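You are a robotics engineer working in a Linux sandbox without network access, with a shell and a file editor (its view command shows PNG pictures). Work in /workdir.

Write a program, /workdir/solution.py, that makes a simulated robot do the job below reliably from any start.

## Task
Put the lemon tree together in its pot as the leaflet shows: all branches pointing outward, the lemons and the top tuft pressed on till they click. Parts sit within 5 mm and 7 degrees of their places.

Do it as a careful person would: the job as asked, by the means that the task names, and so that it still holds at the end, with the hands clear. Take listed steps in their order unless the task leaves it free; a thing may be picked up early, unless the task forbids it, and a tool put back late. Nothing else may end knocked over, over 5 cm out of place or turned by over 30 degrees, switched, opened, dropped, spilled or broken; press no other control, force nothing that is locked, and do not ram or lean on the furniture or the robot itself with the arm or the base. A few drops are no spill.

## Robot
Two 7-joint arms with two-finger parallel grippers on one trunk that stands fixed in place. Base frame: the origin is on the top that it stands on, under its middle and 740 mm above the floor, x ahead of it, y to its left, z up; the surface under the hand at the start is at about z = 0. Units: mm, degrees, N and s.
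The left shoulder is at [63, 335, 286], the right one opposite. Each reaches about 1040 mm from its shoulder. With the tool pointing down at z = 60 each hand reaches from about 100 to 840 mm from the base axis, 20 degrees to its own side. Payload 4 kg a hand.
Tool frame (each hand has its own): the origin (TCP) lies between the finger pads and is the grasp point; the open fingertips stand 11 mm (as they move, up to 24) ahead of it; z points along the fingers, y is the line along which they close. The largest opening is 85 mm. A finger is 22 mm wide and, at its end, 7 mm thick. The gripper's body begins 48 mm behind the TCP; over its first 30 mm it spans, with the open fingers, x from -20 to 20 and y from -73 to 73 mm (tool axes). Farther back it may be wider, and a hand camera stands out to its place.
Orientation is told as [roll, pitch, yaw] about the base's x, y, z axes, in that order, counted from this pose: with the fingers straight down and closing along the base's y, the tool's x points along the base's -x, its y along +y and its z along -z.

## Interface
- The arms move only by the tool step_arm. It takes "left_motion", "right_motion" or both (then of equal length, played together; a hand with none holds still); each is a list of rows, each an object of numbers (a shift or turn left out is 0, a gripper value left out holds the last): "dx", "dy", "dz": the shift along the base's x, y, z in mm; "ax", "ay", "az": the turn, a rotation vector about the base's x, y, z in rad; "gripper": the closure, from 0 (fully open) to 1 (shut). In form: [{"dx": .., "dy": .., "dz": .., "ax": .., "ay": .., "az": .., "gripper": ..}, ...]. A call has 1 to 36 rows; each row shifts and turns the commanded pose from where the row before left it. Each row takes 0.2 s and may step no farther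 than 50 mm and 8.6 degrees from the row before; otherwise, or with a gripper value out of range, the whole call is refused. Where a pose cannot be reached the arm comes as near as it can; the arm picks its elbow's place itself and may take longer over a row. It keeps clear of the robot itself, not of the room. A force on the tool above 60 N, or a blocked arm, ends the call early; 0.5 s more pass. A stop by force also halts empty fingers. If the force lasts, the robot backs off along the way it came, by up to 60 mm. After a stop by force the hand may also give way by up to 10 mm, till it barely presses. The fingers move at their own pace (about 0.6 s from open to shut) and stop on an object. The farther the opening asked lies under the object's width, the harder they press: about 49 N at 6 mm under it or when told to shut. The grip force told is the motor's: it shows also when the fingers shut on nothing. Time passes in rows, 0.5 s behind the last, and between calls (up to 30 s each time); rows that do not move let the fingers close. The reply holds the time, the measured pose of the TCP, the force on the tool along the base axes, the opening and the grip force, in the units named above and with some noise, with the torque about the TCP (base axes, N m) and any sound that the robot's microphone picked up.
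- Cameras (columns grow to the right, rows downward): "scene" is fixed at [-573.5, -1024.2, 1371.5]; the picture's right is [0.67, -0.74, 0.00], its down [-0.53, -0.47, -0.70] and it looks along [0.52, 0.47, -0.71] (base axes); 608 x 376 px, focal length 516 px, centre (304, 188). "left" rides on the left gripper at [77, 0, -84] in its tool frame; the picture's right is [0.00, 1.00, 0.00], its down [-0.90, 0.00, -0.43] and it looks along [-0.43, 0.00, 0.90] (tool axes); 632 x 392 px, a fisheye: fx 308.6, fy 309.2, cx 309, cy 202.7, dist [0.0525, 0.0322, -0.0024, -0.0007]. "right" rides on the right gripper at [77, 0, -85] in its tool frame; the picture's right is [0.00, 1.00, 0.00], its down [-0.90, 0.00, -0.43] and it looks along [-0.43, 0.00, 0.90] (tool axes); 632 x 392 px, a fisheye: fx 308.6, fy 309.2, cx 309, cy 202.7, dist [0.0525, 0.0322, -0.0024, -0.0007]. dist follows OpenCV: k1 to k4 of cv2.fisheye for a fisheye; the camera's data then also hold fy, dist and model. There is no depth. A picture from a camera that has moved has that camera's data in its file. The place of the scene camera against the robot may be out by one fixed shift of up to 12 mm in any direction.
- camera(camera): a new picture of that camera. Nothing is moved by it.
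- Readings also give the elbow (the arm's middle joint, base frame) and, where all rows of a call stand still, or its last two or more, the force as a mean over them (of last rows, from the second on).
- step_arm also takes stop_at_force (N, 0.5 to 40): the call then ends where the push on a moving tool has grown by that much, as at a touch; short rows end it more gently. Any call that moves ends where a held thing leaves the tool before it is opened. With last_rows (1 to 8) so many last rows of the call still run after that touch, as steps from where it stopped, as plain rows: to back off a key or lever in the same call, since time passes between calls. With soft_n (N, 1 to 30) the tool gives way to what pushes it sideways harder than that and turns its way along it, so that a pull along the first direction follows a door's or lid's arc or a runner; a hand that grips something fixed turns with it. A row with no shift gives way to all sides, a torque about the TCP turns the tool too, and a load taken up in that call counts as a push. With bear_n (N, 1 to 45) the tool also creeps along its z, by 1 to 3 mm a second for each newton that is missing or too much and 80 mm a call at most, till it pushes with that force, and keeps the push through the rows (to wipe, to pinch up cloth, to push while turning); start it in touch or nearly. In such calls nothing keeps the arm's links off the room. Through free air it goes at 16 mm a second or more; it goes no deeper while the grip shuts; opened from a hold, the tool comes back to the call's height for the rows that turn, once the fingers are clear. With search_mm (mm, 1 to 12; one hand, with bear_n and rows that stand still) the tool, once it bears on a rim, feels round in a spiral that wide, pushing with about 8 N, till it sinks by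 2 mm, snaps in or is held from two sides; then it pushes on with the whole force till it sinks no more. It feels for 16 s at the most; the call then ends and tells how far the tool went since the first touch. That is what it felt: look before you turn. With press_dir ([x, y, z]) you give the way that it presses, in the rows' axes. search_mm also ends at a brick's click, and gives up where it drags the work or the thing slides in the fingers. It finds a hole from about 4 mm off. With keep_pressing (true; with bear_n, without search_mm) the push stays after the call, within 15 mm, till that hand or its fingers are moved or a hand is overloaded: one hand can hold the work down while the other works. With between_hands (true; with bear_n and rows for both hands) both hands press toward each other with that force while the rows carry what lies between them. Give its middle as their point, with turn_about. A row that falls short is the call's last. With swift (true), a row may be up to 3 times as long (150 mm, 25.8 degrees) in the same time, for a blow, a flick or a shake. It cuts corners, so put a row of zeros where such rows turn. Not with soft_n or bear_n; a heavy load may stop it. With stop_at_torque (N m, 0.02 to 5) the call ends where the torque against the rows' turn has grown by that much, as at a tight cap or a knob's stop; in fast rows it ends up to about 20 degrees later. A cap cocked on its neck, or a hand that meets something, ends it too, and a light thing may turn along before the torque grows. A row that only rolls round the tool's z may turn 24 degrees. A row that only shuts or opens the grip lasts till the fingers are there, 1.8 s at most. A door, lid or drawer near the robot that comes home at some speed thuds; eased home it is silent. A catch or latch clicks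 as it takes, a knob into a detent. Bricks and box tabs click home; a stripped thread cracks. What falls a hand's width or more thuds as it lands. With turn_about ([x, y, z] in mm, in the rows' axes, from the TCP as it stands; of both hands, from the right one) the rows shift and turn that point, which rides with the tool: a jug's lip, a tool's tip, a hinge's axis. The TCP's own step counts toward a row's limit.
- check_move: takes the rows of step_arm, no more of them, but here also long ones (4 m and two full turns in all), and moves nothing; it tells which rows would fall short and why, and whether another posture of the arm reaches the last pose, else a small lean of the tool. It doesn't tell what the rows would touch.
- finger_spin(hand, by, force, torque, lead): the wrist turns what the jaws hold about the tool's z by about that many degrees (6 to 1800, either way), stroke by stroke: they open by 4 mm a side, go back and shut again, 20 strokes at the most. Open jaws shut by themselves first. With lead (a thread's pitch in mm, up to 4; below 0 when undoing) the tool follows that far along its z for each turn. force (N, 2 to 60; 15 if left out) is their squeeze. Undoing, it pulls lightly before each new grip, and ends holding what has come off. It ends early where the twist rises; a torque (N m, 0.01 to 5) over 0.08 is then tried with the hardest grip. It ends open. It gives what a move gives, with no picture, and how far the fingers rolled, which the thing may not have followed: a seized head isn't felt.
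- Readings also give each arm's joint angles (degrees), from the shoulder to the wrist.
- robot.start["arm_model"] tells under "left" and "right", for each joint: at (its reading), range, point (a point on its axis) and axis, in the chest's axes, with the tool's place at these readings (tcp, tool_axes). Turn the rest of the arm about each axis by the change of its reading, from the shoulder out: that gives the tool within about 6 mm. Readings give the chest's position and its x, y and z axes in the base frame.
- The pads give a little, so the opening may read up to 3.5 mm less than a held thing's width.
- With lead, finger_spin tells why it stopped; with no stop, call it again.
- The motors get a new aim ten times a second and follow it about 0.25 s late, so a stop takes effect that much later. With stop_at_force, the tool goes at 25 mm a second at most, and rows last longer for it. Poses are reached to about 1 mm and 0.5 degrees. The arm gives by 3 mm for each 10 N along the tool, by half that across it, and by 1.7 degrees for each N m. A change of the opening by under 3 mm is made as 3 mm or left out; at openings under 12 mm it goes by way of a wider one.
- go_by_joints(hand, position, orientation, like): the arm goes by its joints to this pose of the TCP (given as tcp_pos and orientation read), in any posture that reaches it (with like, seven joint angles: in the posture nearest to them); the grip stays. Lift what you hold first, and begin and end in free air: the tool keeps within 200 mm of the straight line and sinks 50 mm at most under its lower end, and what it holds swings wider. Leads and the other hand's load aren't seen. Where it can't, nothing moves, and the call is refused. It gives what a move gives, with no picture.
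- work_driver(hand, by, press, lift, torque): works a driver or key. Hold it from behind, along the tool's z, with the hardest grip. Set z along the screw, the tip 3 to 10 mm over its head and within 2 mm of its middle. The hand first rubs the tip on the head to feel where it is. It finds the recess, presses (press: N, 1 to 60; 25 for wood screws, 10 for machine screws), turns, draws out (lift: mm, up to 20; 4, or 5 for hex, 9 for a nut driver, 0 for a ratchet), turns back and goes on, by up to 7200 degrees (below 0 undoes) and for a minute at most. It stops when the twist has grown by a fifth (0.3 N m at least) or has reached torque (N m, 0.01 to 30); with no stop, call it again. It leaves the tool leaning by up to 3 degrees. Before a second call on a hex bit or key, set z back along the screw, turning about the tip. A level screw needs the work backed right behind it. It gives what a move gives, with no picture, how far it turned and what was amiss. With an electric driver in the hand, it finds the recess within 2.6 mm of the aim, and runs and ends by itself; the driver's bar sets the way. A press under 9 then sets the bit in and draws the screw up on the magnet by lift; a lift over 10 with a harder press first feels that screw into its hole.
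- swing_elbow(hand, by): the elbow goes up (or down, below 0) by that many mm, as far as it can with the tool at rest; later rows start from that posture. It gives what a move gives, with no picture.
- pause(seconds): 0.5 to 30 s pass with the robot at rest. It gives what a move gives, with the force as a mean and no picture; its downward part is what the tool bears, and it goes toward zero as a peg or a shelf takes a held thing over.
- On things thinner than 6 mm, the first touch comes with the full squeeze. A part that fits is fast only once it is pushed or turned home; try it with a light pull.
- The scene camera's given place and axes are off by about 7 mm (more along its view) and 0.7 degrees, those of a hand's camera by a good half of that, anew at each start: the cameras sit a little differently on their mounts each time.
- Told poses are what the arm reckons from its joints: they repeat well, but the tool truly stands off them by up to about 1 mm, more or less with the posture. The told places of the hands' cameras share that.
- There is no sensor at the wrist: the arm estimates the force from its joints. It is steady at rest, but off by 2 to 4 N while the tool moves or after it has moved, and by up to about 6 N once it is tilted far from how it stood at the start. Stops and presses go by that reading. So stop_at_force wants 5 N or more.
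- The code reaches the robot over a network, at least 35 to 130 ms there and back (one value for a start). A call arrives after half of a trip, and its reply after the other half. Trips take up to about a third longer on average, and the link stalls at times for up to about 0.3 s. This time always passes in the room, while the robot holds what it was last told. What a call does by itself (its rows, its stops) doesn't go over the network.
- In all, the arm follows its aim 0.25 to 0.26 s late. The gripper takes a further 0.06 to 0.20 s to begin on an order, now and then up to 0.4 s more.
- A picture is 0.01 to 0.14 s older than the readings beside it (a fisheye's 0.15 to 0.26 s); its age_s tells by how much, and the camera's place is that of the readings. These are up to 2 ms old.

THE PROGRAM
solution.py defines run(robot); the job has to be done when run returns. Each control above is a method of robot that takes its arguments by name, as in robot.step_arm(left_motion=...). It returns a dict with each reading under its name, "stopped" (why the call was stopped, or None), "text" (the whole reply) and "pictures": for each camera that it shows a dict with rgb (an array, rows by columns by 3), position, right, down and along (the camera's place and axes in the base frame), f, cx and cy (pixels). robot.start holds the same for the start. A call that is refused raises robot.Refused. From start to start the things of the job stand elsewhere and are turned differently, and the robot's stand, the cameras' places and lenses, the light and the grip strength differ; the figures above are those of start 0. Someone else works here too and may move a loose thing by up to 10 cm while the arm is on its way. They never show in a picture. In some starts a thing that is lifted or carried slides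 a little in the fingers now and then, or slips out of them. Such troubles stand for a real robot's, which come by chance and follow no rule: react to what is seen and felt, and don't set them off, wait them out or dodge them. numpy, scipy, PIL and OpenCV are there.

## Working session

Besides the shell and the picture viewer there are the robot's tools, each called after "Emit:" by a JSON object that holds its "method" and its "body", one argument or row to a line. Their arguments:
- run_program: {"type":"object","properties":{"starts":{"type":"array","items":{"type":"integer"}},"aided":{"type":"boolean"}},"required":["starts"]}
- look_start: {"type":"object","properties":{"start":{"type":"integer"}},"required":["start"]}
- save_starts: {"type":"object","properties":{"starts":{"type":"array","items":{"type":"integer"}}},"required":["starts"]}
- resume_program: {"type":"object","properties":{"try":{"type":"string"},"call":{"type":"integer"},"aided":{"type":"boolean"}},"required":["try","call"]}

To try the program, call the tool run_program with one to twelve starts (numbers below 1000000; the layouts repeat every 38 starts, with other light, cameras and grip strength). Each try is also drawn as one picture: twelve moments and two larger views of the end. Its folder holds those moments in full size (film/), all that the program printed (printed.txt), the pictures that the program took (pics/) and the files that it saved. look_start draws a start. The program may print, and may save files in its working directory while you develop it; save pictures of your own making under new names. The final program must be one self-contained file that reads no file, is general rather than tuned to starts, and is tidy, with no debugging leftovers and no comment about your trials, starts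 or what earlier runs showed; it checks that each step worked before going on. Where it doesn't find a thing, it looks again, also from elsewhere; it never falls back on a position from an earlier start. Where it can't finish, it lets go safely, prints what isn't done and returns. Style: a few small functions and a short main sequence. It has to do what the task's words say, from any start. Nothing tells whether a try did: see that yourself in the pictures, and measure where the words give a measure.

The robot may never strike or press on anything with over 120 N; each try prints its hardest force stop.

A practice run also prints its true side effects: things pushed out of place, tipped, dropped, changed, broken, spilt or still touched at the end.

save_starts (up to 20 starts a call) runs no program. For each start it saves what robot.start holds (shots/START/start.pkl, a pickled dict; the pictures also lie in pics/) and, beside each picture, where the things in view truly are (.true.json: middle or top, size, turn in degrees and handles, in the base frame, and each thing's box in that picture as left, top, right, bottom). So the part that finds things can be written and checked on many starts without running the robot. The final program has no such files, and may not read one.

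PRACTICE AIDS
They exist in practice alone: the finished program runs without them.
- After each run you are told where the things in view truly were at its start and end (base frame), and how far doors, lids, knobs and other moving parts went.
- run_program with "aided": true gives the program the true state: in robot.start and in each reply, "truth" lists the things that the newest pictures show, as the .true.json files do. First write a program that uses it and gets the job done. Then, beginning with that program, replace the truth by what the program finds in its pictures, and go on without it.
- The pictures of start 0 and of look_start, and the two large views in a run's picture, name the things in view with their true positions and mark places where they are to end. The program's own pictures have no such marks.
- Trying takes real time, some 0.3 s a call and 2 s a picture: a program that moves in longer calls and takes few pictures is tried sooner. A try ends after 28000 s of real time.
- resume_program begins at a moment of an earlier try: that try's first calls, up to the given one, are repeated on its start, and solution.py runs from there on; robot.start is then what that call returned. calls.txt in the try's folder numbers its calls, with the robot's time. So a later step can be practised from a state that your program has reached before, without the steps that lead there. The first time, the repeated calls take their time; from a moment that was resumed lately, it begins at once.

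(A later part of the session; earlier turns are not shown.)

```bash
cd /workdir && cat src/s40_cell.py src/s60_look.py src/s30_parts.py
```

```text
from s35_body import *


# ---------------------------------------------------------------- the robot and what it knows

def squeeze(kind):
    """What the pads do to a part, in the tool frame: a sprig is soft and gives by a quarter."""
    return np.diag([1, 0.75 if kind == "sprig" else 1, 1, 1])


class Thing:
    """A part or fixture. Its frame is in the base frame or, while it is held, in that hand's tool frame."""

    def __init__(self, kind, frame, pinned=False):
        self.kind, self.frame, self.shape = kind, frame, SHAPES[kind]
        self.hand, self.seat, self.pinned, self.clicked, self.lost = None, None, pinned, False, False
        self.lay, self.tries, self.takes = frame, 0, []

    def placed(self, tools):
        return tools[self.hand] @ self.frame if self.hand else self.frame

    def shown(self, tools):
        """Its frame in the base frame, with what a grip does to its form."""
        return tools[self.hand] @ squeeze(self.kind) @ self.frame if self.hand else self.frame

    def foot(self):
        """The frame of the end that goes into its seat, likewise."""
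        frame = squeeze(self.kind) @ self.frame if self.hand else self.frame
        return frame_from(frame[:3, 2], frame[:3, 1], frame[:3, 3])

    def middle(self):
        return apply(self.frame, self.shape.points.mean(0))


def other(hand):
    return HANDS[hand == "left"]


class Cell:
    """The robot's readings, the things around it, and its moves."""

    def __init__(self, robot):
        self.robot, self.reading, self.rng = robot, robot.start, np.random.default_rng(1)
        self.arms = {hand: Arm(robot.start["arm_model"][hand], robot.start["chest position"]) for hand in HANDS}
        self.mounts, self.whites, self.ahead = {hand: np.eye(4) for hand in HANDS}, {}, {hand: [] for hand in HANDS}
        self.things, self.tried, self.corner = [], [], np.array([720, 690.0])

    def call(self, control, **arguments):
        try:
            self.reading = getattr(self.robot, control)(**arguments)
        except self.robot.Refused as refusal:
            raise NoWay(f"{control} was refused: {refusal}") from None
        for hand in filter(self.held, HANDS):
            self.held(hand).clicked |= "snap" in str(self.reading.get("heard"))
            if self.width(hand) < 3:
                part = self.let_go(hand)
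                part.lost = True
                raise Setback(f"the {part.kind} slipped out")
        return self.reading["stopped"]

    def let_go(self, hand):
        part = self.held(hand)
        part.frame, part.hand = part.placed(self.tools()), None
        return part

    def tool(self, hand):
        rot = Rotation.from_euler("xyz", self.reading[hand + "_orientation"], degrees=True).as_matrix()
        return pose(rot @ DOWN, self.reading[hand + "_tcp_pos"])

    def tools(self):
        return {hand: self.tool(hand) for hand in HANDS}

    def joints(self, hand):
        return np.radians(self.reading[hand + "_joint angles"])

    def width(self, hand):
        return float(np.clip(self.reading[hand + "_grip_width"], 0, 85))

    def force(self, hand):
        return np.array(self.reading[hand + "_contact_force"])

    def all(self, kind):
        return [thing for thing in self.things if thing.kind == kind]

    def seated(self, *kinds):
        return [thing for thing in self.things if thing.kind in kinds and thing.seat]

    def loose(self, *kinds):
        return [thing for thing in self.things if thing.kind in kinds and not (thing.seat or thing.hand)]

    def held(self, hand):
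        return next((thing for thing in self.things if thing.hand == hand), None)

    def free_hands(self):
        return [hand for hand in HANDS if not self.held(hand)]

    def load(self, hand):
        """The balls that ride on a tool: its hand and what that holds."""
        thing = self.held(hand)
        return np.concatenate([hand_balls(self.width(hand))] + ([carry(thing.frame, thing.shape.balls)] if thing else []))

    def body(self, hand, q=None):
        links, tool = link_balls(self.arms[hand], self.joints(hand) if q is None else q)
        return np.concatenate([links, carry(tool, self.load(hand))], -2)

    def space(self, hand, without=(), alone=False, later=()):
        """What this hand's arm has to keep clear of: with the other arm as it is and will later be, or alone."""
        points = [apply(thing.frame, thing.shape.points) for thing in self.things if not thing.hand and thing not in without]
        balls = [POLE] + [column_balls(arm) for arm in self.arms.values()]
        balls += [] if alone else [self.body(other(hand), q) for q in (None, *later)]
        return Space(np.concatenate(points), np.concatenate(balls), self.corner)

    def snap(self, hand):
        self.call("pause", seconds=0.5)
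        picture = self.robot.camera(camera=hand)["pictures"][hand]
        return Shot(picture, hand, self.tools(), robot_balls(self.arms, {h: (self.joints(h), self.width(h)) for h in HANDS}), self.mounts)

    def rows(self, hand, rows, **options):
        return self.call("step_arm", **{hand + "_motion": rows}, **options)

    def glide(self, hand, target, pace=30.0, **options):
        """Moves the tool straight to the target, at this many mm a row; tells why it stopped, if it did."""
        step, twist = gap(self.tool(hand), target)
        count = int(np.clip(np.ceil(max(np.linalg.norm(step) / pace, np.degrees(np.linalg.norm(twist)) / 6)), 1, 36))
        row = dict(zip(("dx", "dy", "dz", "ax", "ay", "az"), (np.r_[step, twist] / count).tolist()))
        return self.rows(hand, [row] * count, **options)

    def settle(self, hand, target, pace, **options):
        """Glides to the target, and once more for what is left, as a stretched arm lags; tells why it stopped, if it did."""
        stop = self.glide(hand, target, pace, **options)
        if stop or sum(apart(self.tool(hand), target)) < 1.5:
            return stop
        self.call("pause", seconds=0.5)
        return self.glide(hand, target, 2, **options)

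    def grip(self, hand, width):
        self.rows(hand, [{"gripper": float(np.clip(1 - width / 85, 0, 1))}])

    def travel(self, hand, postures):
        """Takes the arm to the first of these postures on a clear way; the other arm makes room for all of them."""
        if min(ball_gap(self.body(hand, q), self.body(other(hand))) for q in postures) > ROBOT_ROOM + 5:
            with contextlib.suppress(NoWay):
                return self.follow(hand, postures[0])
        if self.held(other(hand)):
            raise NoWay(f"no clear way for the {hand} arm")
        self.park(other(hand), postures)
        self.follow(hand, postures[0])

    def follow(self, hand, goal):
        arm = self.arms[hand]
        for attempt in range(4):
            way = route(arm, self.space(hand), self.load(hand), self.joints(hand), goal, self.rng, attempt == 0)
            if way is None:
                break
            with contextlib.suppress(NoWay):
                for a, b in zip(way, way[1:]):
                    for q in legs(arm, a, b):
                        self.swing(hand, q)
                return
        raise NoWay(f"no clear way for the {hand} arm")

    def swing(self, hand, q, splits=2):
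        """One move by the joints, made in halves if the arm refuses it."""
        tool = self.arms[hand].chain(q)[2]
        angles = Rotation.from_matrix(tool[:3, :3] @ DOWN).as_euler("xyz", degrees=True)
        try:
            stop = self.call("go_by_joints", hand=hand, position=tool[:3, 3].tolist(), orientation=angles.tolist(),
                             like=np.degrees(q).tolist())
        except NoWay:
            if not splits:
                raise
            self.swing(hand, (self.joints(hand) + q) / 2, splits - 1)
            return self.swing(hand, q, splits - 1)
        if stop or apart(self.tool(hand), tool)[0] > 10:
            raise Setback(f"the {hand} arm did not arrive: {stop}")
        if abs(self.joints(hand) - q).max() > 0.5:
            raise NoWay(f"the {hand} arm took another posture")

    def park(self, hand, later=()):
        """Draws the arm back, high over its own side of the table and clear of the other's later postures."""
        arm, side = self.arms[hand], 1 if hand == "left" else -1
        space, load = self.space(hand, later=later), self.load(hand)
        for x, y in ((280, 420), (60, 600), (-220, 420), (380, 200)):
            tools = shift([x, side * y, 440]) @ turn(Z, np.arange(0, 360, 30)) @ pose(DOWN)
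            q, cost = posture_costs(arm, tools, self.joints(hand))
            q = q.reshape(-1, 7)[np.argsort(cost, None)[:min(40, np.isfinite(cost).sum())]]
            for posture in q[space.arm_gap(arm, q, load) > 30][:1] if len(q) else ():
                with contextlib.suppress(NoWay):
                    return self.follow(hand, posture)
        raise NoWay(f"no room to park the {hand} arm")
from s55_find import *


# ---------------------------------------------------------------- going to look

def share_in_sight(space, eye, points):
    """The share of these points that nothing hides from the eye."""
    rays = unit(eye - points)[:, None]
    marks = points[:, None] + np.arange(9, np.linalg.norm(eye - points[0]), 3.0)[:, None] * rays
    hidden = (space.tree.query(marks, distance_upper_bound=2.2)[0] < 2.2).any(1)
    return 1 - (hidden | (ball_gap(np.concatenate([marks, 0 * marks[..., :1]], -1), space.balls) < 0)).mean()


def share_in_frame(cameras, points):
    """For each camera pose, the share of the points that lie in the picture above the fingers."""
    local = apply(inv(cameras), points)
    across, down = np.degrees(np.arctan2(local[..., :2], local[..., 2:])).transpose(2, 0, 1)
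    return ((abs(across) < 47) & (down > -30) & (down < np.where(abs(across) < 15, 25, 7))).mean(-1)


def viewpoint(cell, hand, points, distance, dislike, alone=False):
    """A posture from which the hand's camera sees the points, and its cost. dislike rates the camera's bearings."""
    arm, target, count = cell.arms[hand], np.mean(points, 0), 4000
    bearings = unit(cell.rng.normal(size=(count, 3)))
    bearings[:, 2] = abs(bearings[:, 2])
    stretch = cell.rng.uniform(0, 1, count) ** 2
    places = target + (distance * (1 + 0.7 * stretch))[:, None] * bearings
    cameras = frame_from(-bearings, cell.rng.normal(size=(count, 3)), places) @ turn(X, -6)
    cost = dislike(bearings) + 2.5 * stretch + 6 * (1 - share_in_frame(cameras, points))
    tools = cameras @ inv(CAMERA)
    space, scene = cell.space(hand, alone=alone, later=cell.ahead[other(hand)]), cell.space(hand, alone=alone)
    load, best = cell.load(hand) if cell.held(hand) else hand_balls(85), (None, np.inf)
    for batch in np.array_split(np.argsort(cost), 25)[:20]:
        if cost[batch[0]] + 1 >= best[1]:
            break
        total = cost[batch] + posture_costs(arm, tools[batch], cell.joints(hand))[1].min(1)
        batch, total = batch[total < best[1]], total[total < best[1]]
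        clear = space.gap(carry(tools[batch], load), 20) > 18
        for bound, i in sorted(zip(total[clear], batch[clear])):
            if bound >= best[1]:
                break
            hidden = 8 * (1 - share_in_sight(scene, places[i], points))
            found = bound + hidden < best[1] and clear_posture(arm, space, tools[i, None], cell.joints(hand))
            if found and cost[i] + hidden + found[1] < best[1]:
                best = found[0][0], cost[i] + hidden + found[1]
    return best


def look(cell, hands, points, distance, dislike):
    """Takes a picture of the points with whichever of these hands gets the better view."""
    for far in distance * np.array([1, 1.25, 1.6]):
        choices = [(*viewpoint(cell, hand, points, far, dislike, not cell.held(other(hand))), hand) for hand in hands]
        q, _, hand = min(choices, key=lambda choice: choice[1])
        if q is not None:
            with contextlib.suppress(NoWay):
                cell.travel(hand, [q])
                if not cell.held(hand) and cell.width(hand) < 80:
                    cell.grip(hand, 85)
                return take(cell, hand)
    raise NoWay("no place to look from")


def take(cell, hand):
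    shot = cell.snap(hand)
    paint(shot, cell.whites[hand])
    return shot


def near_to(bearing, degrees):
    """A dislike that grows as bearings leave this one."""
    return lambda bearings: (np.degrees(np.arccos(np.clip(bearings @ unit(bearing), -1, 1))) / degrees) ** 2


def across_from(shots, target, rise=50):
    """A dislike of bearings near those of earlier pictures, and of those far from this many degrees of rise."""
    earlier = unit([shot.camera[:3, 3] - target for shot in shots]).reshape(-1, 3)
    return lambda bearings: (4 * ((bearings @ earlier.T) ** 4).max(1, initial=0)
                             + ((np.degrees(np.arcsin(bearings[:, 2])) - rise) / 18) ** 2)


def look_around(cell, points, distance, count, shots=(), hands=HANDS):
    """So many more pictures of the points, each from another side."""
    shots = list(shots)
    for _ in range(count):
        shots.append(look(cell, hands, points, distance, across_from(shots, points.mean(0))))
    return shots


def overview(cell, leaflet, stray=0.0):
    """Pictures of the whole table from above, their bearings straying by so much."""
    shots = []
    for row, aside in enumerate((200, -40, -280, -520, -750)):
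        y = leaflet.frame[1, 3] + aside
        for x, lean in ((560, -0.3), (350, 0), (130, 0.3))[::-1 if row % 2 else 1]:
            bearing = (lean, -y / 2500, 1) + stray * cell.rng.normal(size=3) * (1, 1, 0)
            with contextlib.suppress(NoWay):
                shots.append(look(cell, [HANDS[int(y < 0)]], np.array([[x + 150 * lean, y * 0.93, 150.0]]), 250, near_to(bearing, 10)))
    return shots


def survey(cell):
    """The first pictures of the table; the leaflet is found first, as it tells where the table stands."""
    cell.whites = cell.whites or {hand: table_white([cell.snap(hand)]) for hand in HANDS}
    shots = [look(cell, ["left"], np.array([[650, y - 170, 170.0], [650, y + 170, 170]]), 340, near_to((-1, -lean, 1), 10))
             for y, lean in ((230, 0), (430, 0.3))]
    leaflet = find_leaflet(shots)
    cell.corner, cell.things[0].frame = apply(leaflet.frame, WALLS)[:2], shift(leaflet.frame[0, 3] * X)
    shots += overview(cell, leaflet)
    cell.whites = {hand: table_white([shot for shot in shots if shot.hand == hand]) for hand in HANDS}
    for shot in shots:
        paint(shot, cell.whites[shot.hand])
    return shots, leaflet


def calibrate(cell, shots):
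    """Finds how the cameras really sit on the hands, from the things that stand at known heights."""
    fixed = [thing for thing in cell.things if thing.kind in ("pot", "rack") or thing.pinned]
    for reach in (6, 3):
        fit(shots, dict.fromkeys(fixed, play((4, 4, 0), (0, 0, 4))), cell.things, reach, mount=play((3, 3, 5), 0.3))


def unseen_kinds(cell):
    return [kind for kind, count in KIT.items() for _ in range(count - len(cell.all(kind)))]


def get_to_know(cell):
    """Finds the fixtures and the parts, and calibrates the cameras. Till then the arms keep over all that may lie about."""
    cell.things = [Thing("unseen", shift(-70 * X))]
    shots, leaflet = survey(cell)
    things = [leaflet] + find_racks(shots, [leaflet], play((4, 4, 7), 0.4))
    pot = find_pot(shots, things)
    things += [pot] + find_parts(shots, things + [pot], ["lemon"] * 4, cell.rng)
    cell.things += things
    for hand in HANDS:
        shots += look_around(cell, apply(pot.frame @ POT_SOCKET, [[0, 0, 70.0]]), 150, 3, hands=[hand])
    cell.things = things
    calibrate(cell, shots)
    leaflet.frame = find_leaflet(shots[:8]).frame
    cell.corner = apply(leaflet.frame, WALLS)[:2]
    if min(agreement(some, pot, things)[0] for some in (shots[-6:-3], shots[-3:])) < 0.5:
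        raise Setback("the pot is not where it was")
    for _ in range(2):
        if unseen_kinds(cell):
            cell.things += find_parts(shots, cell.things, unseen_kinds(cell), cell.rng)
from s25_fit import *


# ---------------------------------------------------------------- the kit, as measured (mm)

def quarter_turns(frame, start=0):
    return turn(Z, start + 90 * np.arange(4)) @ frame


def with_sockets(shape, sockets, width):
    for socket in sockets:
        shape.mark(apply(socket, square(width)))
    return shape


def with_leaves(shape, base, rows):
    """Leaves from one base: rows of tip, width, arch, roll and cup; those off the middle come in pairs."""
    for (x, y, z), width, arch, roll, cup in rows:
        for side in (1, -1) if y else (1,):
            shape.leaf(base, (x, side * y, z), width, arch, side * roll, cup)
    return shape


def peg_shape():
    return Shape().skin([square(6.2), square(7.8) + 1.6 * Z, square(7.8) + 27.3 * Z], BARK)


def pot_shape():
    shape = Shape(2.5).lathe([(0, 56), (62, 64), (63, 67), (78, 67), (78, 61), (72, 61)], PLAIN)
    shape.add_surface(np.array([ring(r, 48) + 74 * Z for r in (17, 60)]), MOSS)
    return with_sockets(shape.mark(ring(15.8) + POT_SOCKET[:3, 3], False), [POT_SOCKET], 14)


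def thick_shape():
    shape = Shape().tenon(14, 33.5, 1.5)
    shape.lathe([(0, 11.8), (9, 10.4), (43, 9.5), (49.6, 12.7), (55.8, 23.75), (77, 23.75)], BARK)
    return with_sockets(with_sockets(shape, [THIN_SOCKET], 10.55), BRANCH_SOCKETS, 8.55)


def thin_shape():
    shape = Shape().tenon(10, 22, 1.4).lathe([(0, 7.75), (28.4, 7.5), (37.7, 12.9), (44.3, 20.8), (65.1, 20.8)], BARK)
    shape.lathe([(65.1, 6.1), (95.1, 6.1)], BARK).lathe([(95.1, 3), (107.7, 3), (109.2, 1.5)], BARK)
    return with_sockets(shape, SPRIG_SOCKETS, 8.6)


def branch_shape():
    shape = peg_shape().stem([(0, 27.7, 5.5), (5, 31.8, 5.6), (12, 34.9, 5.6), (30, 33.7, 5.6), (66, 33.9, 5.6)])
    shape.lathe([(33, 4.2), (43.6, 8.9)], LEAF, (69.3, 0, 0), 16).lathe([(43.6, 2.8), (56.4, 2.8)], LEAF, (69.3, 0, 0), 12)
    return with_leaves(shape, (69.8, 0, 32.4), [((125.2, 0, 26.2), 25.5, 6.9, 0, 0.2),
                                                ((105, 35.9, 20.3), 25.7, 6.6, 8, 0.2),
                                                ((73, 39.8, 10.2), 25.3, 6.5, 13, 0.16)])


def sprig_shape():
    shape = peg_shape().stem([(0, 27.9, 5.05), (6, 35.8, 5.05), (14, 41.1, 5.05), (28, 46.8, 5.05), (45.8, 52.1, 5.05)])
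    shape.lathe([(58, 3), (65, 7)], PLAIN, (48, 0, 0), 8)
    return with_leaves(shape, (45.9, 0, 52.3), [((97.3, 0, 53.6), 23.6, 6.4, 0, 0.2),
                                                ((81.3, 28.1, 69.7), 23.6, 6.5, 7.7, 0.13),
                                                ((79.4, 23.8, 28.4), 23.7, 7.6, 8.5, 0.02)])


def lemon_shape():
    return Shape().lathe([(0, 4.5), (2, 9.8), (6, 14.9), (12, 18.9), (20, 21.3), (28, 22.3), (36, 21.8), (44, 19.1),
                          (50, 15.4), (54, 10.7), (58, 5.6), (61, 3.8), (62, 1)], PEEL)


def tuft_shape():
    shape = Shape().lathe([(0.5, 7.2), (2.5, 7.9), (28, 7.9), (33.8, 5.7)], BARK)
    for angle in (0, 120, 240):
        shape.leaf((0, 0, 32.3), apply(turn(Z, angle), (23.9, 0, 74)), 21, 4.6, 0, 0.16)
        shape.leaf((0, 0, 31.7), apply(turn(Z, angle + 60), (12.2, 0, 83.7)), 21.6, 4.9, 0, 0.24)
    return shape


POT_SOCKET = shift([0, 0, 74.5])
THIN_SOCKET = shift([0, 0, 77])
BRANCH_SOCKETS = quarter_turns(shift([15.9, 0, 77]))
SPRIG_SOCKETS = quarter_turns(shift([13.6, 0, 65.1]), 45)
LEMON_SEAT = shift([69.3, 0, 43.6])
TUFT_SEAT = shift([0, 0, 95.1])
# The corner of the room, in the leaflet's frame.
WALLS = (788, 620, 0)

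SHAPES = {"pot": pot_shape(), "thick trunk": thick_shape(), "thin trunk": thin_shape(), "branch": branch_shape(),
          "sprig": sprig_shape(), "lemon": lemon_shape(), "tuft": tuft_shape(),
          "rack": Shape(3).box((-160, -75, 0), (160, 75, 30), WOOD),
          "leaflet": Shape(6).skin([[(578, y, 0), (728, y, 262), (783, y, 0)] for y in (-213, 213)], PLAIN),
          "unseen": Shape(12).skin([[(-110, y, 0), (-110, y, 140), (658, y, 140), (728, y, 262), (783, y, 0)]
                                    for y in (-900, 900)], PLAIN)}
```

```bash
cd /workdir && cat nt.sh exp/dev.py exp/devlog.py vf.py t34.py; grep -n -B14 -A14 "did not go in" runs/013_start6/notes.txt | cut -c1-220 | head -120
```

```text
#!/bin/bash
# nt.sh RUN START : notes without routine lines
grep -vE '^\S+ \S+ \S+ \S+ +fit' runs/$(printf %03d $1)_start$2/notes.txt | grep -vE "inspected|aimed|lowered|== fetch|sits True|REFUSED|pressed True|-- mount|-- pass|== check|unseen \[\]| held " | uniq -c -f4 | cut -c1-${3:-170}
# ---- development hooks around the real run()
print = note
def _truth_near(cell, part):
    name = {'branch': 'long branch', 'sprig': 'blossom sprig', 'lemon': 'imitation lemon', 'tuft': 'leaf tuft'}.get(part.kind, part.kind)
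    P = part.shape.points; T = part.placed(cell.tools()); c = apply(T, (P.min(0) + P.max(0)) / 2)
    L = [t for t in cell.robot.truth or [] if t['name'] == name]
    if not L: return ''
    t = min(L, key=lambda t: np.linalg.norm(t['centre'] - c))
    return f"truth d={(t['centre'] - c).round(1)} tilt {t['tilt']}/{np.degrees(np.arccos(np.clip(T[2, 2], -1, 1))):.0f}"
def _hook(name, before=None, after=None):
    f = globals()[name]
    def g(*a, **k):
        if before: before(*a, **k)
        r = f(*a, **k)
        if after: after(r, *a, **k)
        return r
    globals()[name] = g
def _save(cell, kind):
    T = cell.things; ix = {id(t): i for i, t in enumerate(T)}
    rows = [dict(t.__dict__, shape=None, seat=t.seat and (ix[id(t.seat.owner)], t.seat.frame)) for t in T]
    with open('states.pkl', 'ab') as f:
        pickle.dump(dict(n=cell.robot.n, t=cell.reading['t'], kind=kind, rows=rows, mounts=dict(cell.mounts), whites=cell.whites, corner=cell.corner, tried=cell.tried), f)
def _off(cell, hand, goal):
    part = cell.held(hand); o = off_seat(cell, part, goal)
    return f"off {o[:3, 3].round(1)} tilt {np.degrees(np.arccos(min(1, o[2, 2]))):.1f} F {cell.force(hand)} w {cell.width(hand)} {_truth_near(cell, part)}"
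_tilt = lambda T: round(np.degrees(np.arccos(np.clip(-T[2, 2], -1, 1))))
_hook('fetch', lambda cell, kind: (_save(cell, kind), note('== fetch', kind)))
_hook('carry_on', lambda cell, hand, kind: _save(cell, kind))
_hook('shut_in', None, lambda r, cell: r and note('shut in', [(p.kind, p.middle().round()) for p in r]))
_hook('inspect', None, lambda r, cell, part: note(' inspected', part.kind, part.middle().round(), _truth_near(cell, part)))
_hook('close_on', None, lambda r, cell, p: note(' held', p.hand, f'cost {p.cost:.1f} w {p.width}->{cell.width(p.hand)} tool tilt {_tilt(cell.tool(p.hand))} skew {np.degrees(np.arccos(min(1, abs(p.grasp[1, 1])))):.0f} grip', cell.reading[p.hand + '_grasp_force']))
_hook('pass_on', lambda cell, hand, takes: note('-- pass', hand, round(float(takes[0].cost), 1)))
_hook('check_hold', None, lambda r, cell, hand, shots: None)
_hook('put_down', lambda cell, hand: note('-- put down', hand))
_hook('mount', lambda cell, hand, p: note('-- mount', hand, f'cost {p.cost:.1f} tool tilt {_tilt(goal_pose(p.goal) @ inv(cell.held(hand).frame))}'))
_hook('aim', None, lambda r, cell, hand, goal: note(' aimed', _off(cell, hand, goal)))
_hook('lower', None, lambda r, cell, hand, goal: note(' lowered', _off(cell, hand, goal)))
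_hook('press', lambda *a: DEV.update(peak=0, low=0), lambda r, cell, hand, goal, rest: note(' pressed', cell.held(hand).clicked, f"peak {DEV['peak'] - rest[2]:.0f}", _off(cell, hand, goal)))
_hook('sits', None, lambda r, cell, part, shots: note(' sits', r, off_seat(cell, part, part.seat)[:3, 3].round(1), f"{np.degrees(np.arccos(min(1, off_seat(cell, part, part.seat)[2, 2]))):.1f}d", _truth_near(cell, part)))
_hook('search_near', lambda cell, t: note('-- search near', t.kind, t.middle().round()), lambda r, cell, t: note(' unseen', unseen_kinds(cell)))
_hook('search_table', lambda cell: note('-- search table'), lambda r, cell: note(' unseen', unseen_kinds(cell)))
_hook('get_to_know', None, lambda r, cell: note('known; unseen', unseen_kinds(cell)))
_hook('watch', None, lambda r, cell, hand, points, shots: len(r) == len(shots) and note('  NO OBSERVER'))
_hook('check_tree', lambda cell: (_save(cell, None), note('== check')))
_find_in_hand = find_in_hand
def find_in_hand(cell, part, shots, slid=True):
    before = part.frame; r = _find_in_hand(cell, part, shots, slid); DEV['fits'] = DEV.get('fits', -1) + 1
    with open('fits.pkl', 'ab') as f:
        pickle.dump(dict(caller='hand', shots=[s.n for s in shots], shakes=[s.shake for s in shots], before=[(part.kind, before, part.hand, False)], after=_state([part]), others=_state([t for t in cell.things if t is not part]), mounts=dict(cell.mounts)), f)
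    note(f"  fit{DEV['fits']} in hand {np.linalg.norm(part.middle() - apply(before, part.shape.points.mean(0))):.1f}mm {apart(before, part.frame)[1]:.1f}d ag={r:.2f}", '/'.join(f'{agreement([s], part, cell.things)[0]:.2f}' for s in shots[-3:]))
    return r
_rows = Cell.rows
def _rows2(cell, hand, rows, **o):
    r = _rows(cell, hand, rows, **o); DEV['peak'] = max(DEV.get('peak', 0), cell.force(hand)[2])
    if 'search_mm' in o: note('  SEARCH', [l for l in cell.reading['text'].split('\n') if not l.startswith(('left', 'right', 'chest', 't:'))])
    if 'thud' in str(cell.reading.get('heard')): note('  HEARD', cell.reading['heard'])
    return r
Cell.rows = _rows2
_run = run
def run(robot):
    robot = Logged(robot)
    try:
        if robot.start['t'] > 5: _resume(robot)
        else: _run(robot)
    except Exception:
        note(traceback.format_exc()); builtins.print('crashed')
    builtins.print(open('notes.txt').readlines()[-1][:200])
def _resume(robot):
    """goes on from the state that the earlier try saved at this moment"""
    import glob
    for p in sorted(glob.glob('/workdir/runs/*/states.pkl'), reverse=True):
        with open(p, 'rb') as f:
            while True:
                try: s = pickle.load(f)
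                except EOFError: s = None; break
                if abs(s['t'] - robot.start['t']) < 1e-3 and s['n']: break
        if s: break
    with open(p.replace('states', 'log'), 'rb') as f: first = pickle.load(f)[2]
    now = robot.start; robot.start = first; cell = Cell(robot); cell.reading = now
    pickle.dump(('first', {}, first), open('first.pkl', 'wb'))
    cell.things = [Thing(r['kind'], r['frame']) for r in s['rows']]
    for t, r in zip(cell.things, s['rows']):
        t.__dict__.update(r, shape=t.shape, seat=r['seat'] and Goal(cell.things[r['seat'][0]], r['seat'][1], 0))
    cell.mounts, cell.whites, cell.corner, cell.tried = s['mounts'], s['whites'], s['corner'], s['tried']
    todo = [kind for kind, count in KIT.items() for _ in range(count - len(cell.seated(kind)))]
    try:
        for kind in todo[:DEV.get('parts', 99)]: add_part(cell, kind)
        if len(todo) <= DEV.get('parts', 99): check_tree(cell)
    except Setback as e: note('Stopping', e)
    finish(cell)
# ---- development wrapper: logs every call and shot
import pickle, time, traceback, os, builtins, resource
np.set_printoptions(precision=2, suppress=True, linewidth=170)
def _pack(r):
    r = dict(r)
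    if r.get('pictures'):
        r['pictures'] = {k: dict(p, rgb=cv2.imencode('.png', np.asarray(p['rgb']))[1]) for k, p in r['pictures'].items()}
    return r
DEV = {}
class Logged:
    def __init__(s, robot):
        s._r, s.start, s.Refused, s.n, s.t = robot, robot.start, robot.Refused, 0, 0
        s.f = open('log.pkl', 'wb'); pickle.dump(('start', {}, _pack(robot.start)), s.f); s.truth = robot.start.get('truth'); s.w0 = time.time(); s.wait = 0
        DEV['robot'] = s
    def __getattr__(s, name):
        def call(**kw):
            s.n += 1; w = time.time()
            try: r = getattr(s._r, name)(**kw)
            except s.Refused as e:
                pickle.dump((name, kw, str(e)), s.f); s.f.flush(); note('REFUSED', name, e); raise
            s.wait += time.time() - w; s.t = r.get('t', s.t)
            pickle.dump((name, kw, _pack(r)), s.f); s.f.flush()
            if r.get('truth'): s.truth = r['truth']
            if r.get('stopped') and 'as much as was asked' not in r['stopped']: note('  stopped', name, r['stopped'])
            return r
        return call
def _state(things): return [(t.kind, t.frame, t.hand, bool(t.seat)) for t in things]
_snap = Cell.snap
def _logged_snap(cell, hand):
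    DEV['cell'] = cell
    shot = _snap(cell, hand); shot.n = cell.robot.n
    with open('shots.pkl', 'ab') as f:
        pickle.dump(dict(n=shot.n, hand=hand, tools=shot.tools, widths={h: cell.width(h) for h in HANDS}, mounts=dict(cell.mounts), truth=cell.robot.truth, whites=dict(cell.whites),
                         things=_state(cell.things), joints={h: cell.joints(h) for h in HANDS}), f)
    return shot
Cell.snap = _logged_snap
def note(*a):
    r = DEV['robot']
    with open('notes.txt', 'a') as f: builtins.print(f"[{r.n} t={r.t:.0f} r={time.time()-r.w0:.0f} c={time.process_time():.0f}]", *a, file=f)
_fit = fit
def fit(shots, free, things, *a, **k):
    import sys
    caller = sys._getframe(1).f_code.co_name
    members = [t for g in free for t in (g if isinstance(g, tuple) else (g,))]
    before = _state(members); _fit(shots, free, things, *a, **k)
    if caller not in ('find_parts', 'best_fit'):
        DEV['fits'] = DEV.get('fits', -1) + 1
        with open('fits.pkl', 'ab') as f:
            pickle.dump(dict(caller=caller, shots=[s.n for s in shots], shakes=[s.shake for s in shots], before=before, after=_state(members), others=_state([t for t in things if t not in members]), mounts=dict(shots[0].mounts)), f)
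        note(f"  fit{DEV['fits']} {caller}", *[f"{t.kind} {apart(b[1], t.frame)[0]:.1f}mm {apart(b[1], t.frame)[1]:.1f}d ag=" + '/'.join(f'{agreement([s], t, things)[0]:.2f}' for s in shots[-3:]) for b, t in list(zip(before, members))[:1 if caller == 'follow_tree' else 2]])
"""vf.py RUN START FIT.. : crops around the fitted things in a logged fit's shots"""
from dv import *
from s55_find import *
def mk(rows):
    out=[]
    for k,f,h,s in rows:
        t=Thing(k,f); t.hand=h; t.seat=s or None; out.append(t)
    return out
def get_shots(run,start,ns,mounts):
    log=unpickle_all(rundir(run,start)+'/log.pkl'); info={s['n']:s for s in unpickle_all(rundir(run,start)+'/shots.pkl')}
    arms={h:Arm(log[0][2]['arm_model'][h],log[0][2]['chest position']) for h in HANDS}; out=[]
    whites=list(info.values())[-1]['whites']
    for n in ns:
        s=info[n]; body=robot_balls(arms,{h:(s['joints'][h],s['widths'][h]) for h in arms})
        o=Shot(unpack(log[n][2])['pictures'][s['hand']],s['hand'],s['tools'],body,mounts or s['mounts']); o.info=s; o.n=n; paint(o,whites[s['hand']]); out.append(o)
    return out
def get_fit(run,start,k):
    F=unpickle_all(rundir(run,start)+'/fits.pkl')[k]
    S=get_shots(run,start,F['shots'],dict(F['mounts']))
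    for s,k in zip(S,F.get('shakes',[])): s.shake=k
    return S,mk(F['before']),mk(F['after']),mk(F['others'])
def view(shot,free,things,at=None,mm=60,size=420,draw=True):
    at=apply(free[0].placed(shot.tools),free[0].shape.points.mean(0)) if at is None else at
    c,d=shot.project(np.array(at,float)); r=mm*shot.focal[0]/d; sc=size/2/r
    im=crop(np.clip(255*(np.asarray(shot.rgb,np.float32)/255)**.7,0,255).astype(np.uint8),c,(r,r),sc); im=cv2.resize(im,(size,size))
    depth=depth_map(shot,{*free,*things})
    for t in free if draw else []:
        if not len(t.shape.edges): continue
        P,N,L,C=outline(shot,t.shape,t.shown(shot.tools),shot.camera,depth)
        for u,k in zip((shot.project(P)[0]-c+r)*sc,C):
            cv2.circle(im,tuple(np.round(u*16).astype(int)),14,[(0,255,255),(255,0,255),(0,0,255),(0,0,255),0,(255,255,0)][k],-1,cv2.LINE_AA,4)
    return im
if __name__=='__main__':
    run,start=map(int,sys.argv[1:3]); ims=[]; labs=[]
    mm=float(next((a[3:] for a in sys.argv if a.startswith('mm=')),65))
    for k in [int(a) for a in sys.argv[3:] if '=' not in a]:
        S,b,a,o=get_fit(run,start,k)
        for s in S[-4:]: ims.append(view(s,a,o,mm=mm)); labs.append(f'fit{k} n{s.n} {s.hand}')
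    grid(ims,min(len(ims),4 if len(ims)!=6 else 3),labels=labs)
from rs import *
np.set_printoptions(precision=1,suppress=True,linewidth=170)
run,start,a,b=map(int,sys.argv[1:5])
log=unpickle_all(rundir(run,start)+'/log.pkl')
for n in range(a,b+1):
    name,kw,r=log[n]
    if isinstance(r,str): print(n,name,'REFUSED'); continue
    if name=='camera': print(n,'camera',kw); continue
    if name=='pause': continue
    h=kw.get('hand') or ('left' if 'left_motion' in kw else 'right')
    k={x:(np.round(v,0) if x!='hand' else v) for x,v in kw.items() if 'motion' not in x and x!='orientation'}
    if name=='step_arm': m=kw[h+'_motion']; k['rows']=(len(m),{x:round(v*len(m),2) for x,v in m[0].items() if abs(v)>1e-3})
    print(n,name,h,k,'->',r[h+'_tcp_pos'],r[h+'_joint angles'] if name!='step_arm' else '','F',r[h+'_contact_force'],r[h+'_grip_width'],(r['stopped'] or '')[:40],r.get('heard') or '')
209-[709 t=1222 r=1645 c=240]  sits True [-0.5 -0.1 -0.4] 0.6d truth d=[-0.3 -0.2 -0.1] tilt 0/0
210-[709 t=1222 r=1645 c=240] == fetch sprig
211-[720 t=1252 r=1678 c=253]   fit116 measure sprig 0.8mm 0.2d ag=0.95/0.89
212-[720 t=1252 r=1678 c=253]  inspected sprig [ 536. -235.   32.] truth d=[-0.3 -1.2 -0.4] tilt 20/20
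213-[726 t=1266 r=1692 c=255]   fit117 measure sprig 0.2mm 0.2d ag=0.94/0.89/0.96
214-[731 t=1273 r=1696 c=255]  held left cost 0.3 w 9.5->7.7 tool tilt 24 skew 0 grip 37.5
215-[734 t=1277 r=1701 c=255]   fit118 in hand 0.7mm 0.5d ag=0.91 0.91
216-[734 t=1277 r=1701 c=255] -- mount left cost 0.0 tool tilt 4
217-[742 t=1294 r=1728 c=260]   fit119 follow_tree lemon 1.5mm 0.2d ag=1.00/0.82
218-[742 t=1294 r=1731 c=261]   fit120 in hand 0.9mm 0.2d ag=0.82 0.93/0.72
219-[742 t=1294 r=1731 c=261]   fit121 relate sprig 0.4mm 0.3d ag=0.90/0.75 thin trunk 1.4mm 1.1d ag=0.00/0.84
220-[753 t=1317 r=1767 c=268]   fit122 relate sprig 0.8mm 0.2d ag=0.00/0.63/0.73 thin trunk 1.1mm 0.3d ag=0.70/0.76/0.80
221-[753 t=1317 r=1768 c=268]  aimed off [-0.1 -0.1 31. ] tilt 0.1 F [ 0.4  1.6 -2.3] w 7.7 truth d=[ 0.4 -0.6 -0. ] tilt 1/0
222-[760 t=1324 r=1778 c=268]   fit123 relate sprig 5.5mm 3.9d ag=0.00/0.74 thin trunk 0.8mm 0.7d ag=0.74/0.81
223:[762 t=1328 r=1782 c=268] Trying again, as the sprig did not go in.
224-[762 t=1328 r=1782 c=268] -- mount left cost 0.0 tool tilt 7
225-[769 t=1344 r=1807 c=273]   fit124 follow_tree lemon 1.5mm 0.1d ag=0.63/0.97
226-[769 t=1344 r=1810 c=274]   fit125 in hand 1.3mm 4.0d ag=0.63 0.80/0.50
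227-[769 t=1344 r=1810 c=274]   fit126 relate sprig 0.3mm 0.0d ag=0.80/0.50 thin trunk 1.0mm 0.4d ag=0.17/0.80
228-[777 t=1364 r=1852 c=284]   fit127 relate sprig 0.4mm 0.4d ag=0.00/0.50/0.78 thin trunk 0.4mm 0.7d ag=0.58/0.80/0.69
229-[777 t=1364 r=1853 c=284]  aimed off [-0.2 -0.3 31.3] tilt 0.8 F [ 1.9  1.8 -1.3] w 7.7 truth d=[-1.2 -1.8 -0.2] tilt 1/1
230-[784 t=1371 r=1863 c=284]   fit128 relate sprig 1.3mm 1.1d ag=0.00/0.68 thin trunk 0.7mm 1.2d ag=0.84/0.65
231-[784 t=1371 r=1863 c=284]  lowered off [ 1.  -0.3  0.6] tilt 1.3 F [0.8 2.4 4.4] w 7.7 truth d=[-1.5 -2.5 -1.1] tilt 0/1
232-[792 t=1379 r=1872 c=285]   fit129 follow_tree lemon 2.9mm 2.7d ag=1.00/0.54
233-[792 t=1379 r=1872 c=285]   fit130 relate sprig 1.1mm 1.1d ag=0.93/0.80 thin trunk 0.6mm 1.0d ag=0.89/0.68
234-[792 t=1379 r=1872 c=285]  sits True [0.1 0.1 0.8] 1.8d truth d=[-1.4 -1.7  0. ] tilt 4/4
235-[792 t=1379 r=1872 c=285] == fetch sprig
236-[796 t=1399 r=1904 c=296] REFUSED go_by_joints it found no way there; nothing moved
237-[798 t=1401 r=1905 c=296] REFUSED go_by_joints it found no way there; nothing moved
--
276-[920 t=1596 r=2172 c=346] -- pass right 6.0
277-[929 t=1614 r=2199 c=349]   fit146 in hand 0.7mm 0.3d ag=0.92 0.93/0.85
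278-[932 t=1620 r=2205 c=349]  held left cost 6.0 w 9.5->7.7 tool tilt 52 skew 0 grip 37.8
279-[939 t=1626 r=2215 c=349]   fit147 in hand 2.0mm 1.3d ag=0.85 0.68/0.96
280-[939 t=1626 r=2215 c=349] -- mount left cost 0.0 tool tilt 13
281-[941 t=1630 r=2221 c=350] REFUSED go_by_joints it found no way there; nothing moved
282-[942 t=1630 r=2222 c=350] REFUSED go_by_joints it found no way there; nothing moved
283-[952 t=1652 r=2250 c=351]   fit148 follow_tree lemon 0.3mm 0.2d ag=0.66/0.46
284-[952 t=1652 r=2251 c=352]   fit149 in hand 1.5mm 4.6d ag=0.81 0.77/0.82
285-[952 t=1652 r=2251 c=352]   fit150 relate sprig 0.7mm 0.3d ag=0.68/0.80 thin trunk 0.9mm 0.9d ag=0.12/0.73
286-[957 t=1658 r=2275 c=360]   NO OBSERVER
287-[957 t=1658 r=2275 c=360]   fit151 relate sprig 0.5mm 0.6d ag=0.12/0.68 thin trunk 0.6mm 0.4d ag=0.00/0.61
288-[957 t=1658 r=2275 c=360]  aimed off [-0.2  0.4 31.4] tilt 0.5 F [-0.3 -1.7 -2. ] w 7.7 truth d=[-0.6  2.2 -1.5] tilt 4/3
289-[964 t=1672 r=2300 c=361]   fit152 relate sprig 5.4mm 4.2d ag=0.00/0.65 thin trunk 1.1mm 1.0d ag=0.00/0.71
290:[966 t=1676 r=2307 c=361] Trying again, as the sprig did not go in.
291-[966 t=1676 r=2307 c=361] -- mount left cost 3.0 tool tilt 21
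292-[973 t=1691 r=2330 c=363]   fit153 follow_tree lemon 2.7mm 1.8d ag=0.75/0.96
293-[973 t=1691 r=2332 c=364]   fit154 in hand 1.5mm 3.6d ag=0.66 0.77/0.59
294-[973 t=1691 r=2332 c=364]   fit155 relate sprig 0.2mm 0.3d ag=0.66/0.61 thin trunk 0.7mm 0.9d ag=0.85/0.66
295-[982 t=1705 r=2354 c=366]   fit156 relate sprig 0.7mm 0.6d ag=0.39/0.75/0.58 thin trunk 0.7mm 0.4d ag=0.00/0.65/0.68
296-[982 t=1705 r=2354 c=366]  aimed off [ 0.3  0.2 30.6] tilt 0.3 F [-0.5  1.  -1.6] w 7.7 truth d=[ 1.   0.5 -1.6] tilt 3/3
297-[989 t=1712 r=2370 c=366]   fit157 relate sprig 0.8mm 0.9d ag=0.62/0.38 thin trunk 1.0mm 0.6d ag=0.00/0.70
298-[989 t=1712 r=2381 c=374]   NO OBSERVER
299-[989 t=1712 r=2381 c=374]   fit158 relate sprig 0.5mm 0.4d ag=0.62/0.41 thin trunk 0.5mm 0.1d ag=0.00/0.71
300-[989 t=1712 r=2381 c=374]  lowered off [ 0.6 -0.8  0. ] tilt 0.7 F [-2.   1.   4.9] w 7.7 truth d=[ 0.7  0.2 -0.8] tilt 3/3
301-[997 t=1728 r=2411 c=375]   fit159 follow_tree lemon 3.3mm 2.1d ag=0.90/0.44
302-[997 t=1728 r=2412 c=375]   fit160 relate sprig 1.6mm 1.4d ag=0.84/0.67 thin trunk 0.8mm 0.5d ag=1.00/0.70
303-[997 t=1728 r=2412 c=375]  sits True [-0.3 -0.2  0.8] 1.3d truth d=[ 0.7  0.3 -1.5] tilt 4/4
304-[997 t=1728 r=2412 c=375] == fetch sprig
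```

```bash
cd /workdir && export OMP_NUM_THREADS=1 OPENBLAS_NUM_THREADS=1 && python3 t34.py 13 6 748 762; python3 t34.py 13 6 955 966; python3 vf.py 13 6 123 152 mm=55
```

```text
748 go_by_joints right {'hand': 'right', 'position': array([ 318., -303.,  248.]), 'like': array([-32.,  -1., -14., 123., -22.,  64.,  51.])} -> [318.5, -303.5, 248.3] [-34.5, -0.5, -16.4, 122.7, -21.9, 63.9, 51.1] F [-0.1, -0.7, -2.2] 84.7  
749 go_by_joints right {'hand': 'right', 'position': array([ 304., -421.,  344.]), 'like': array([-17., -28.,   2., 126.,   1.,  54.,  62.])} -> [304.3, -421.1, 344.0] [-17.4, -28.5, 2.6, 125.9, 0.8, 53.7, 63.0] F [0.3, 1.4, -1.1] 84.7  
750 go_by_joints right {'hand': 'right', 'position': array([ 288., -241.,  423.]), 'like': array([ 38., -15., -41., 122.,  47.,  88., 123.])} -> [288.2, -240.1, 423.3] [37.4, -15.1, -40.9, 122.0, 47.3, 88.3, 123.2] F [1.6, 1.9, -1.7] 84.7  
751 go_by_joints right {'hand': 'right', 'position': array([ 190., -131.,  381.]), 'like': array([ 53., -11., -49., 116.,  36.,  87., 139.])} -> [189.3, -130.9, 380.6] [50.9, -11.0, -49.8, 116.2, 35.7, 86.3, 140.2] F [0.6, -0.1, -1.0] 84.7  
753 camera {'camera': 'right'}
754 step_arm left {'stop_at_force': np.int64(8), 'rows': (2, {'dy': -0.07, 'dz': -7.93})} -> [337.5, -102.3, 281.8]  F [1.3, 1.0, -1.1] 7.7  
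755 step_arm left {'stop_at_force': np.int64(8), 'rows': (1, {'dx': -0.1, 'dy': 0.43, 'dz': 0.17, 'ay': 0.0})} -> [336.5, -101.5, 281.5]  F [1.6, 0.6, -1.0] 7.7  
756 step_arm left {'stop_at_force': np.int64(8), 'rows': (9, {'dx': 1.04, 'dy': -0.47, 'dz': -25.53})} -> [338.1, -102.6, 259.3]  F [0.1, 1.9, 2.2] 7.7  
758 camera {'camera': 'left'}
760 camera {'camera': 'right'}
761 step_arm left {'rows': (8, {'dx': 0.16, 'dy': -0.01, 'dz': 29.1})} -> [337.5, -102.8, 285.5]  F [0.4, 1.0, -2.7] 7.7  
762 step_arm left {'rows': (5, {'dx': -24.9, 'dy': 15.3, 'dz': 14.9, 'ax': 0.01, 'ay': -0.01})} -> [312.7, -87.4, 301.0]  F [0.4, 1.2, -2.0] 7.7  
955 camera {'camera': 'left'}
957 camera {'camera': 'right'}
958 step_arm left {'stop_at_force': np.int64(8), 'rows': (3, {'dx': -0.98, 'dy': -0.43, 'dz': -8.51, 'ay': -0.01, 'az': 0.01})} -> [360.0, -151.6, 281.7]  F [-0.3, -0.2, -1.5] 7.7  
959 step_arm left {'stop_at_force': np.int64(8), 'rows': (1, {'dx': -0.78, 'dy': 0.17, 'dz': -0.21, 'ax': -0.0, 'ay': -0.01})} -> [358.8, -150.9, 281.1]  F [-0.7, 0.3, -2.1] 7.7  
960 step_arm left {'stop_at_force': np.int64(8), 'rows': (9, {'dx': -0.16, 'dy': -1.69, 'dz': -25.58})} -> [358.8, -153.4, 259.4]  F [-1.7, 0.6, 3.1] 7.7  
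962 camera {'camera': 'left'}
964 camera {'camera': 'right'}
965 step_arm left {'rows': (8, {'dx': 0.57, 'dy': 0.85, 'dz': 31.38})} -> [360.1, -152.4, 287.6]  F [-0.1, 1.0, -3.4] 7.7  
966 step_arm left {'rows': (4, {'dx': -13.1, 'dy': -21.5, 'dz': 15.1, 'ax': -0.06, 'ay': 0.03, 'az': 0.01})} -> [346.0, -174.2, 302.5]  F [0.4, 1.8, -3.0] 7.7  
```

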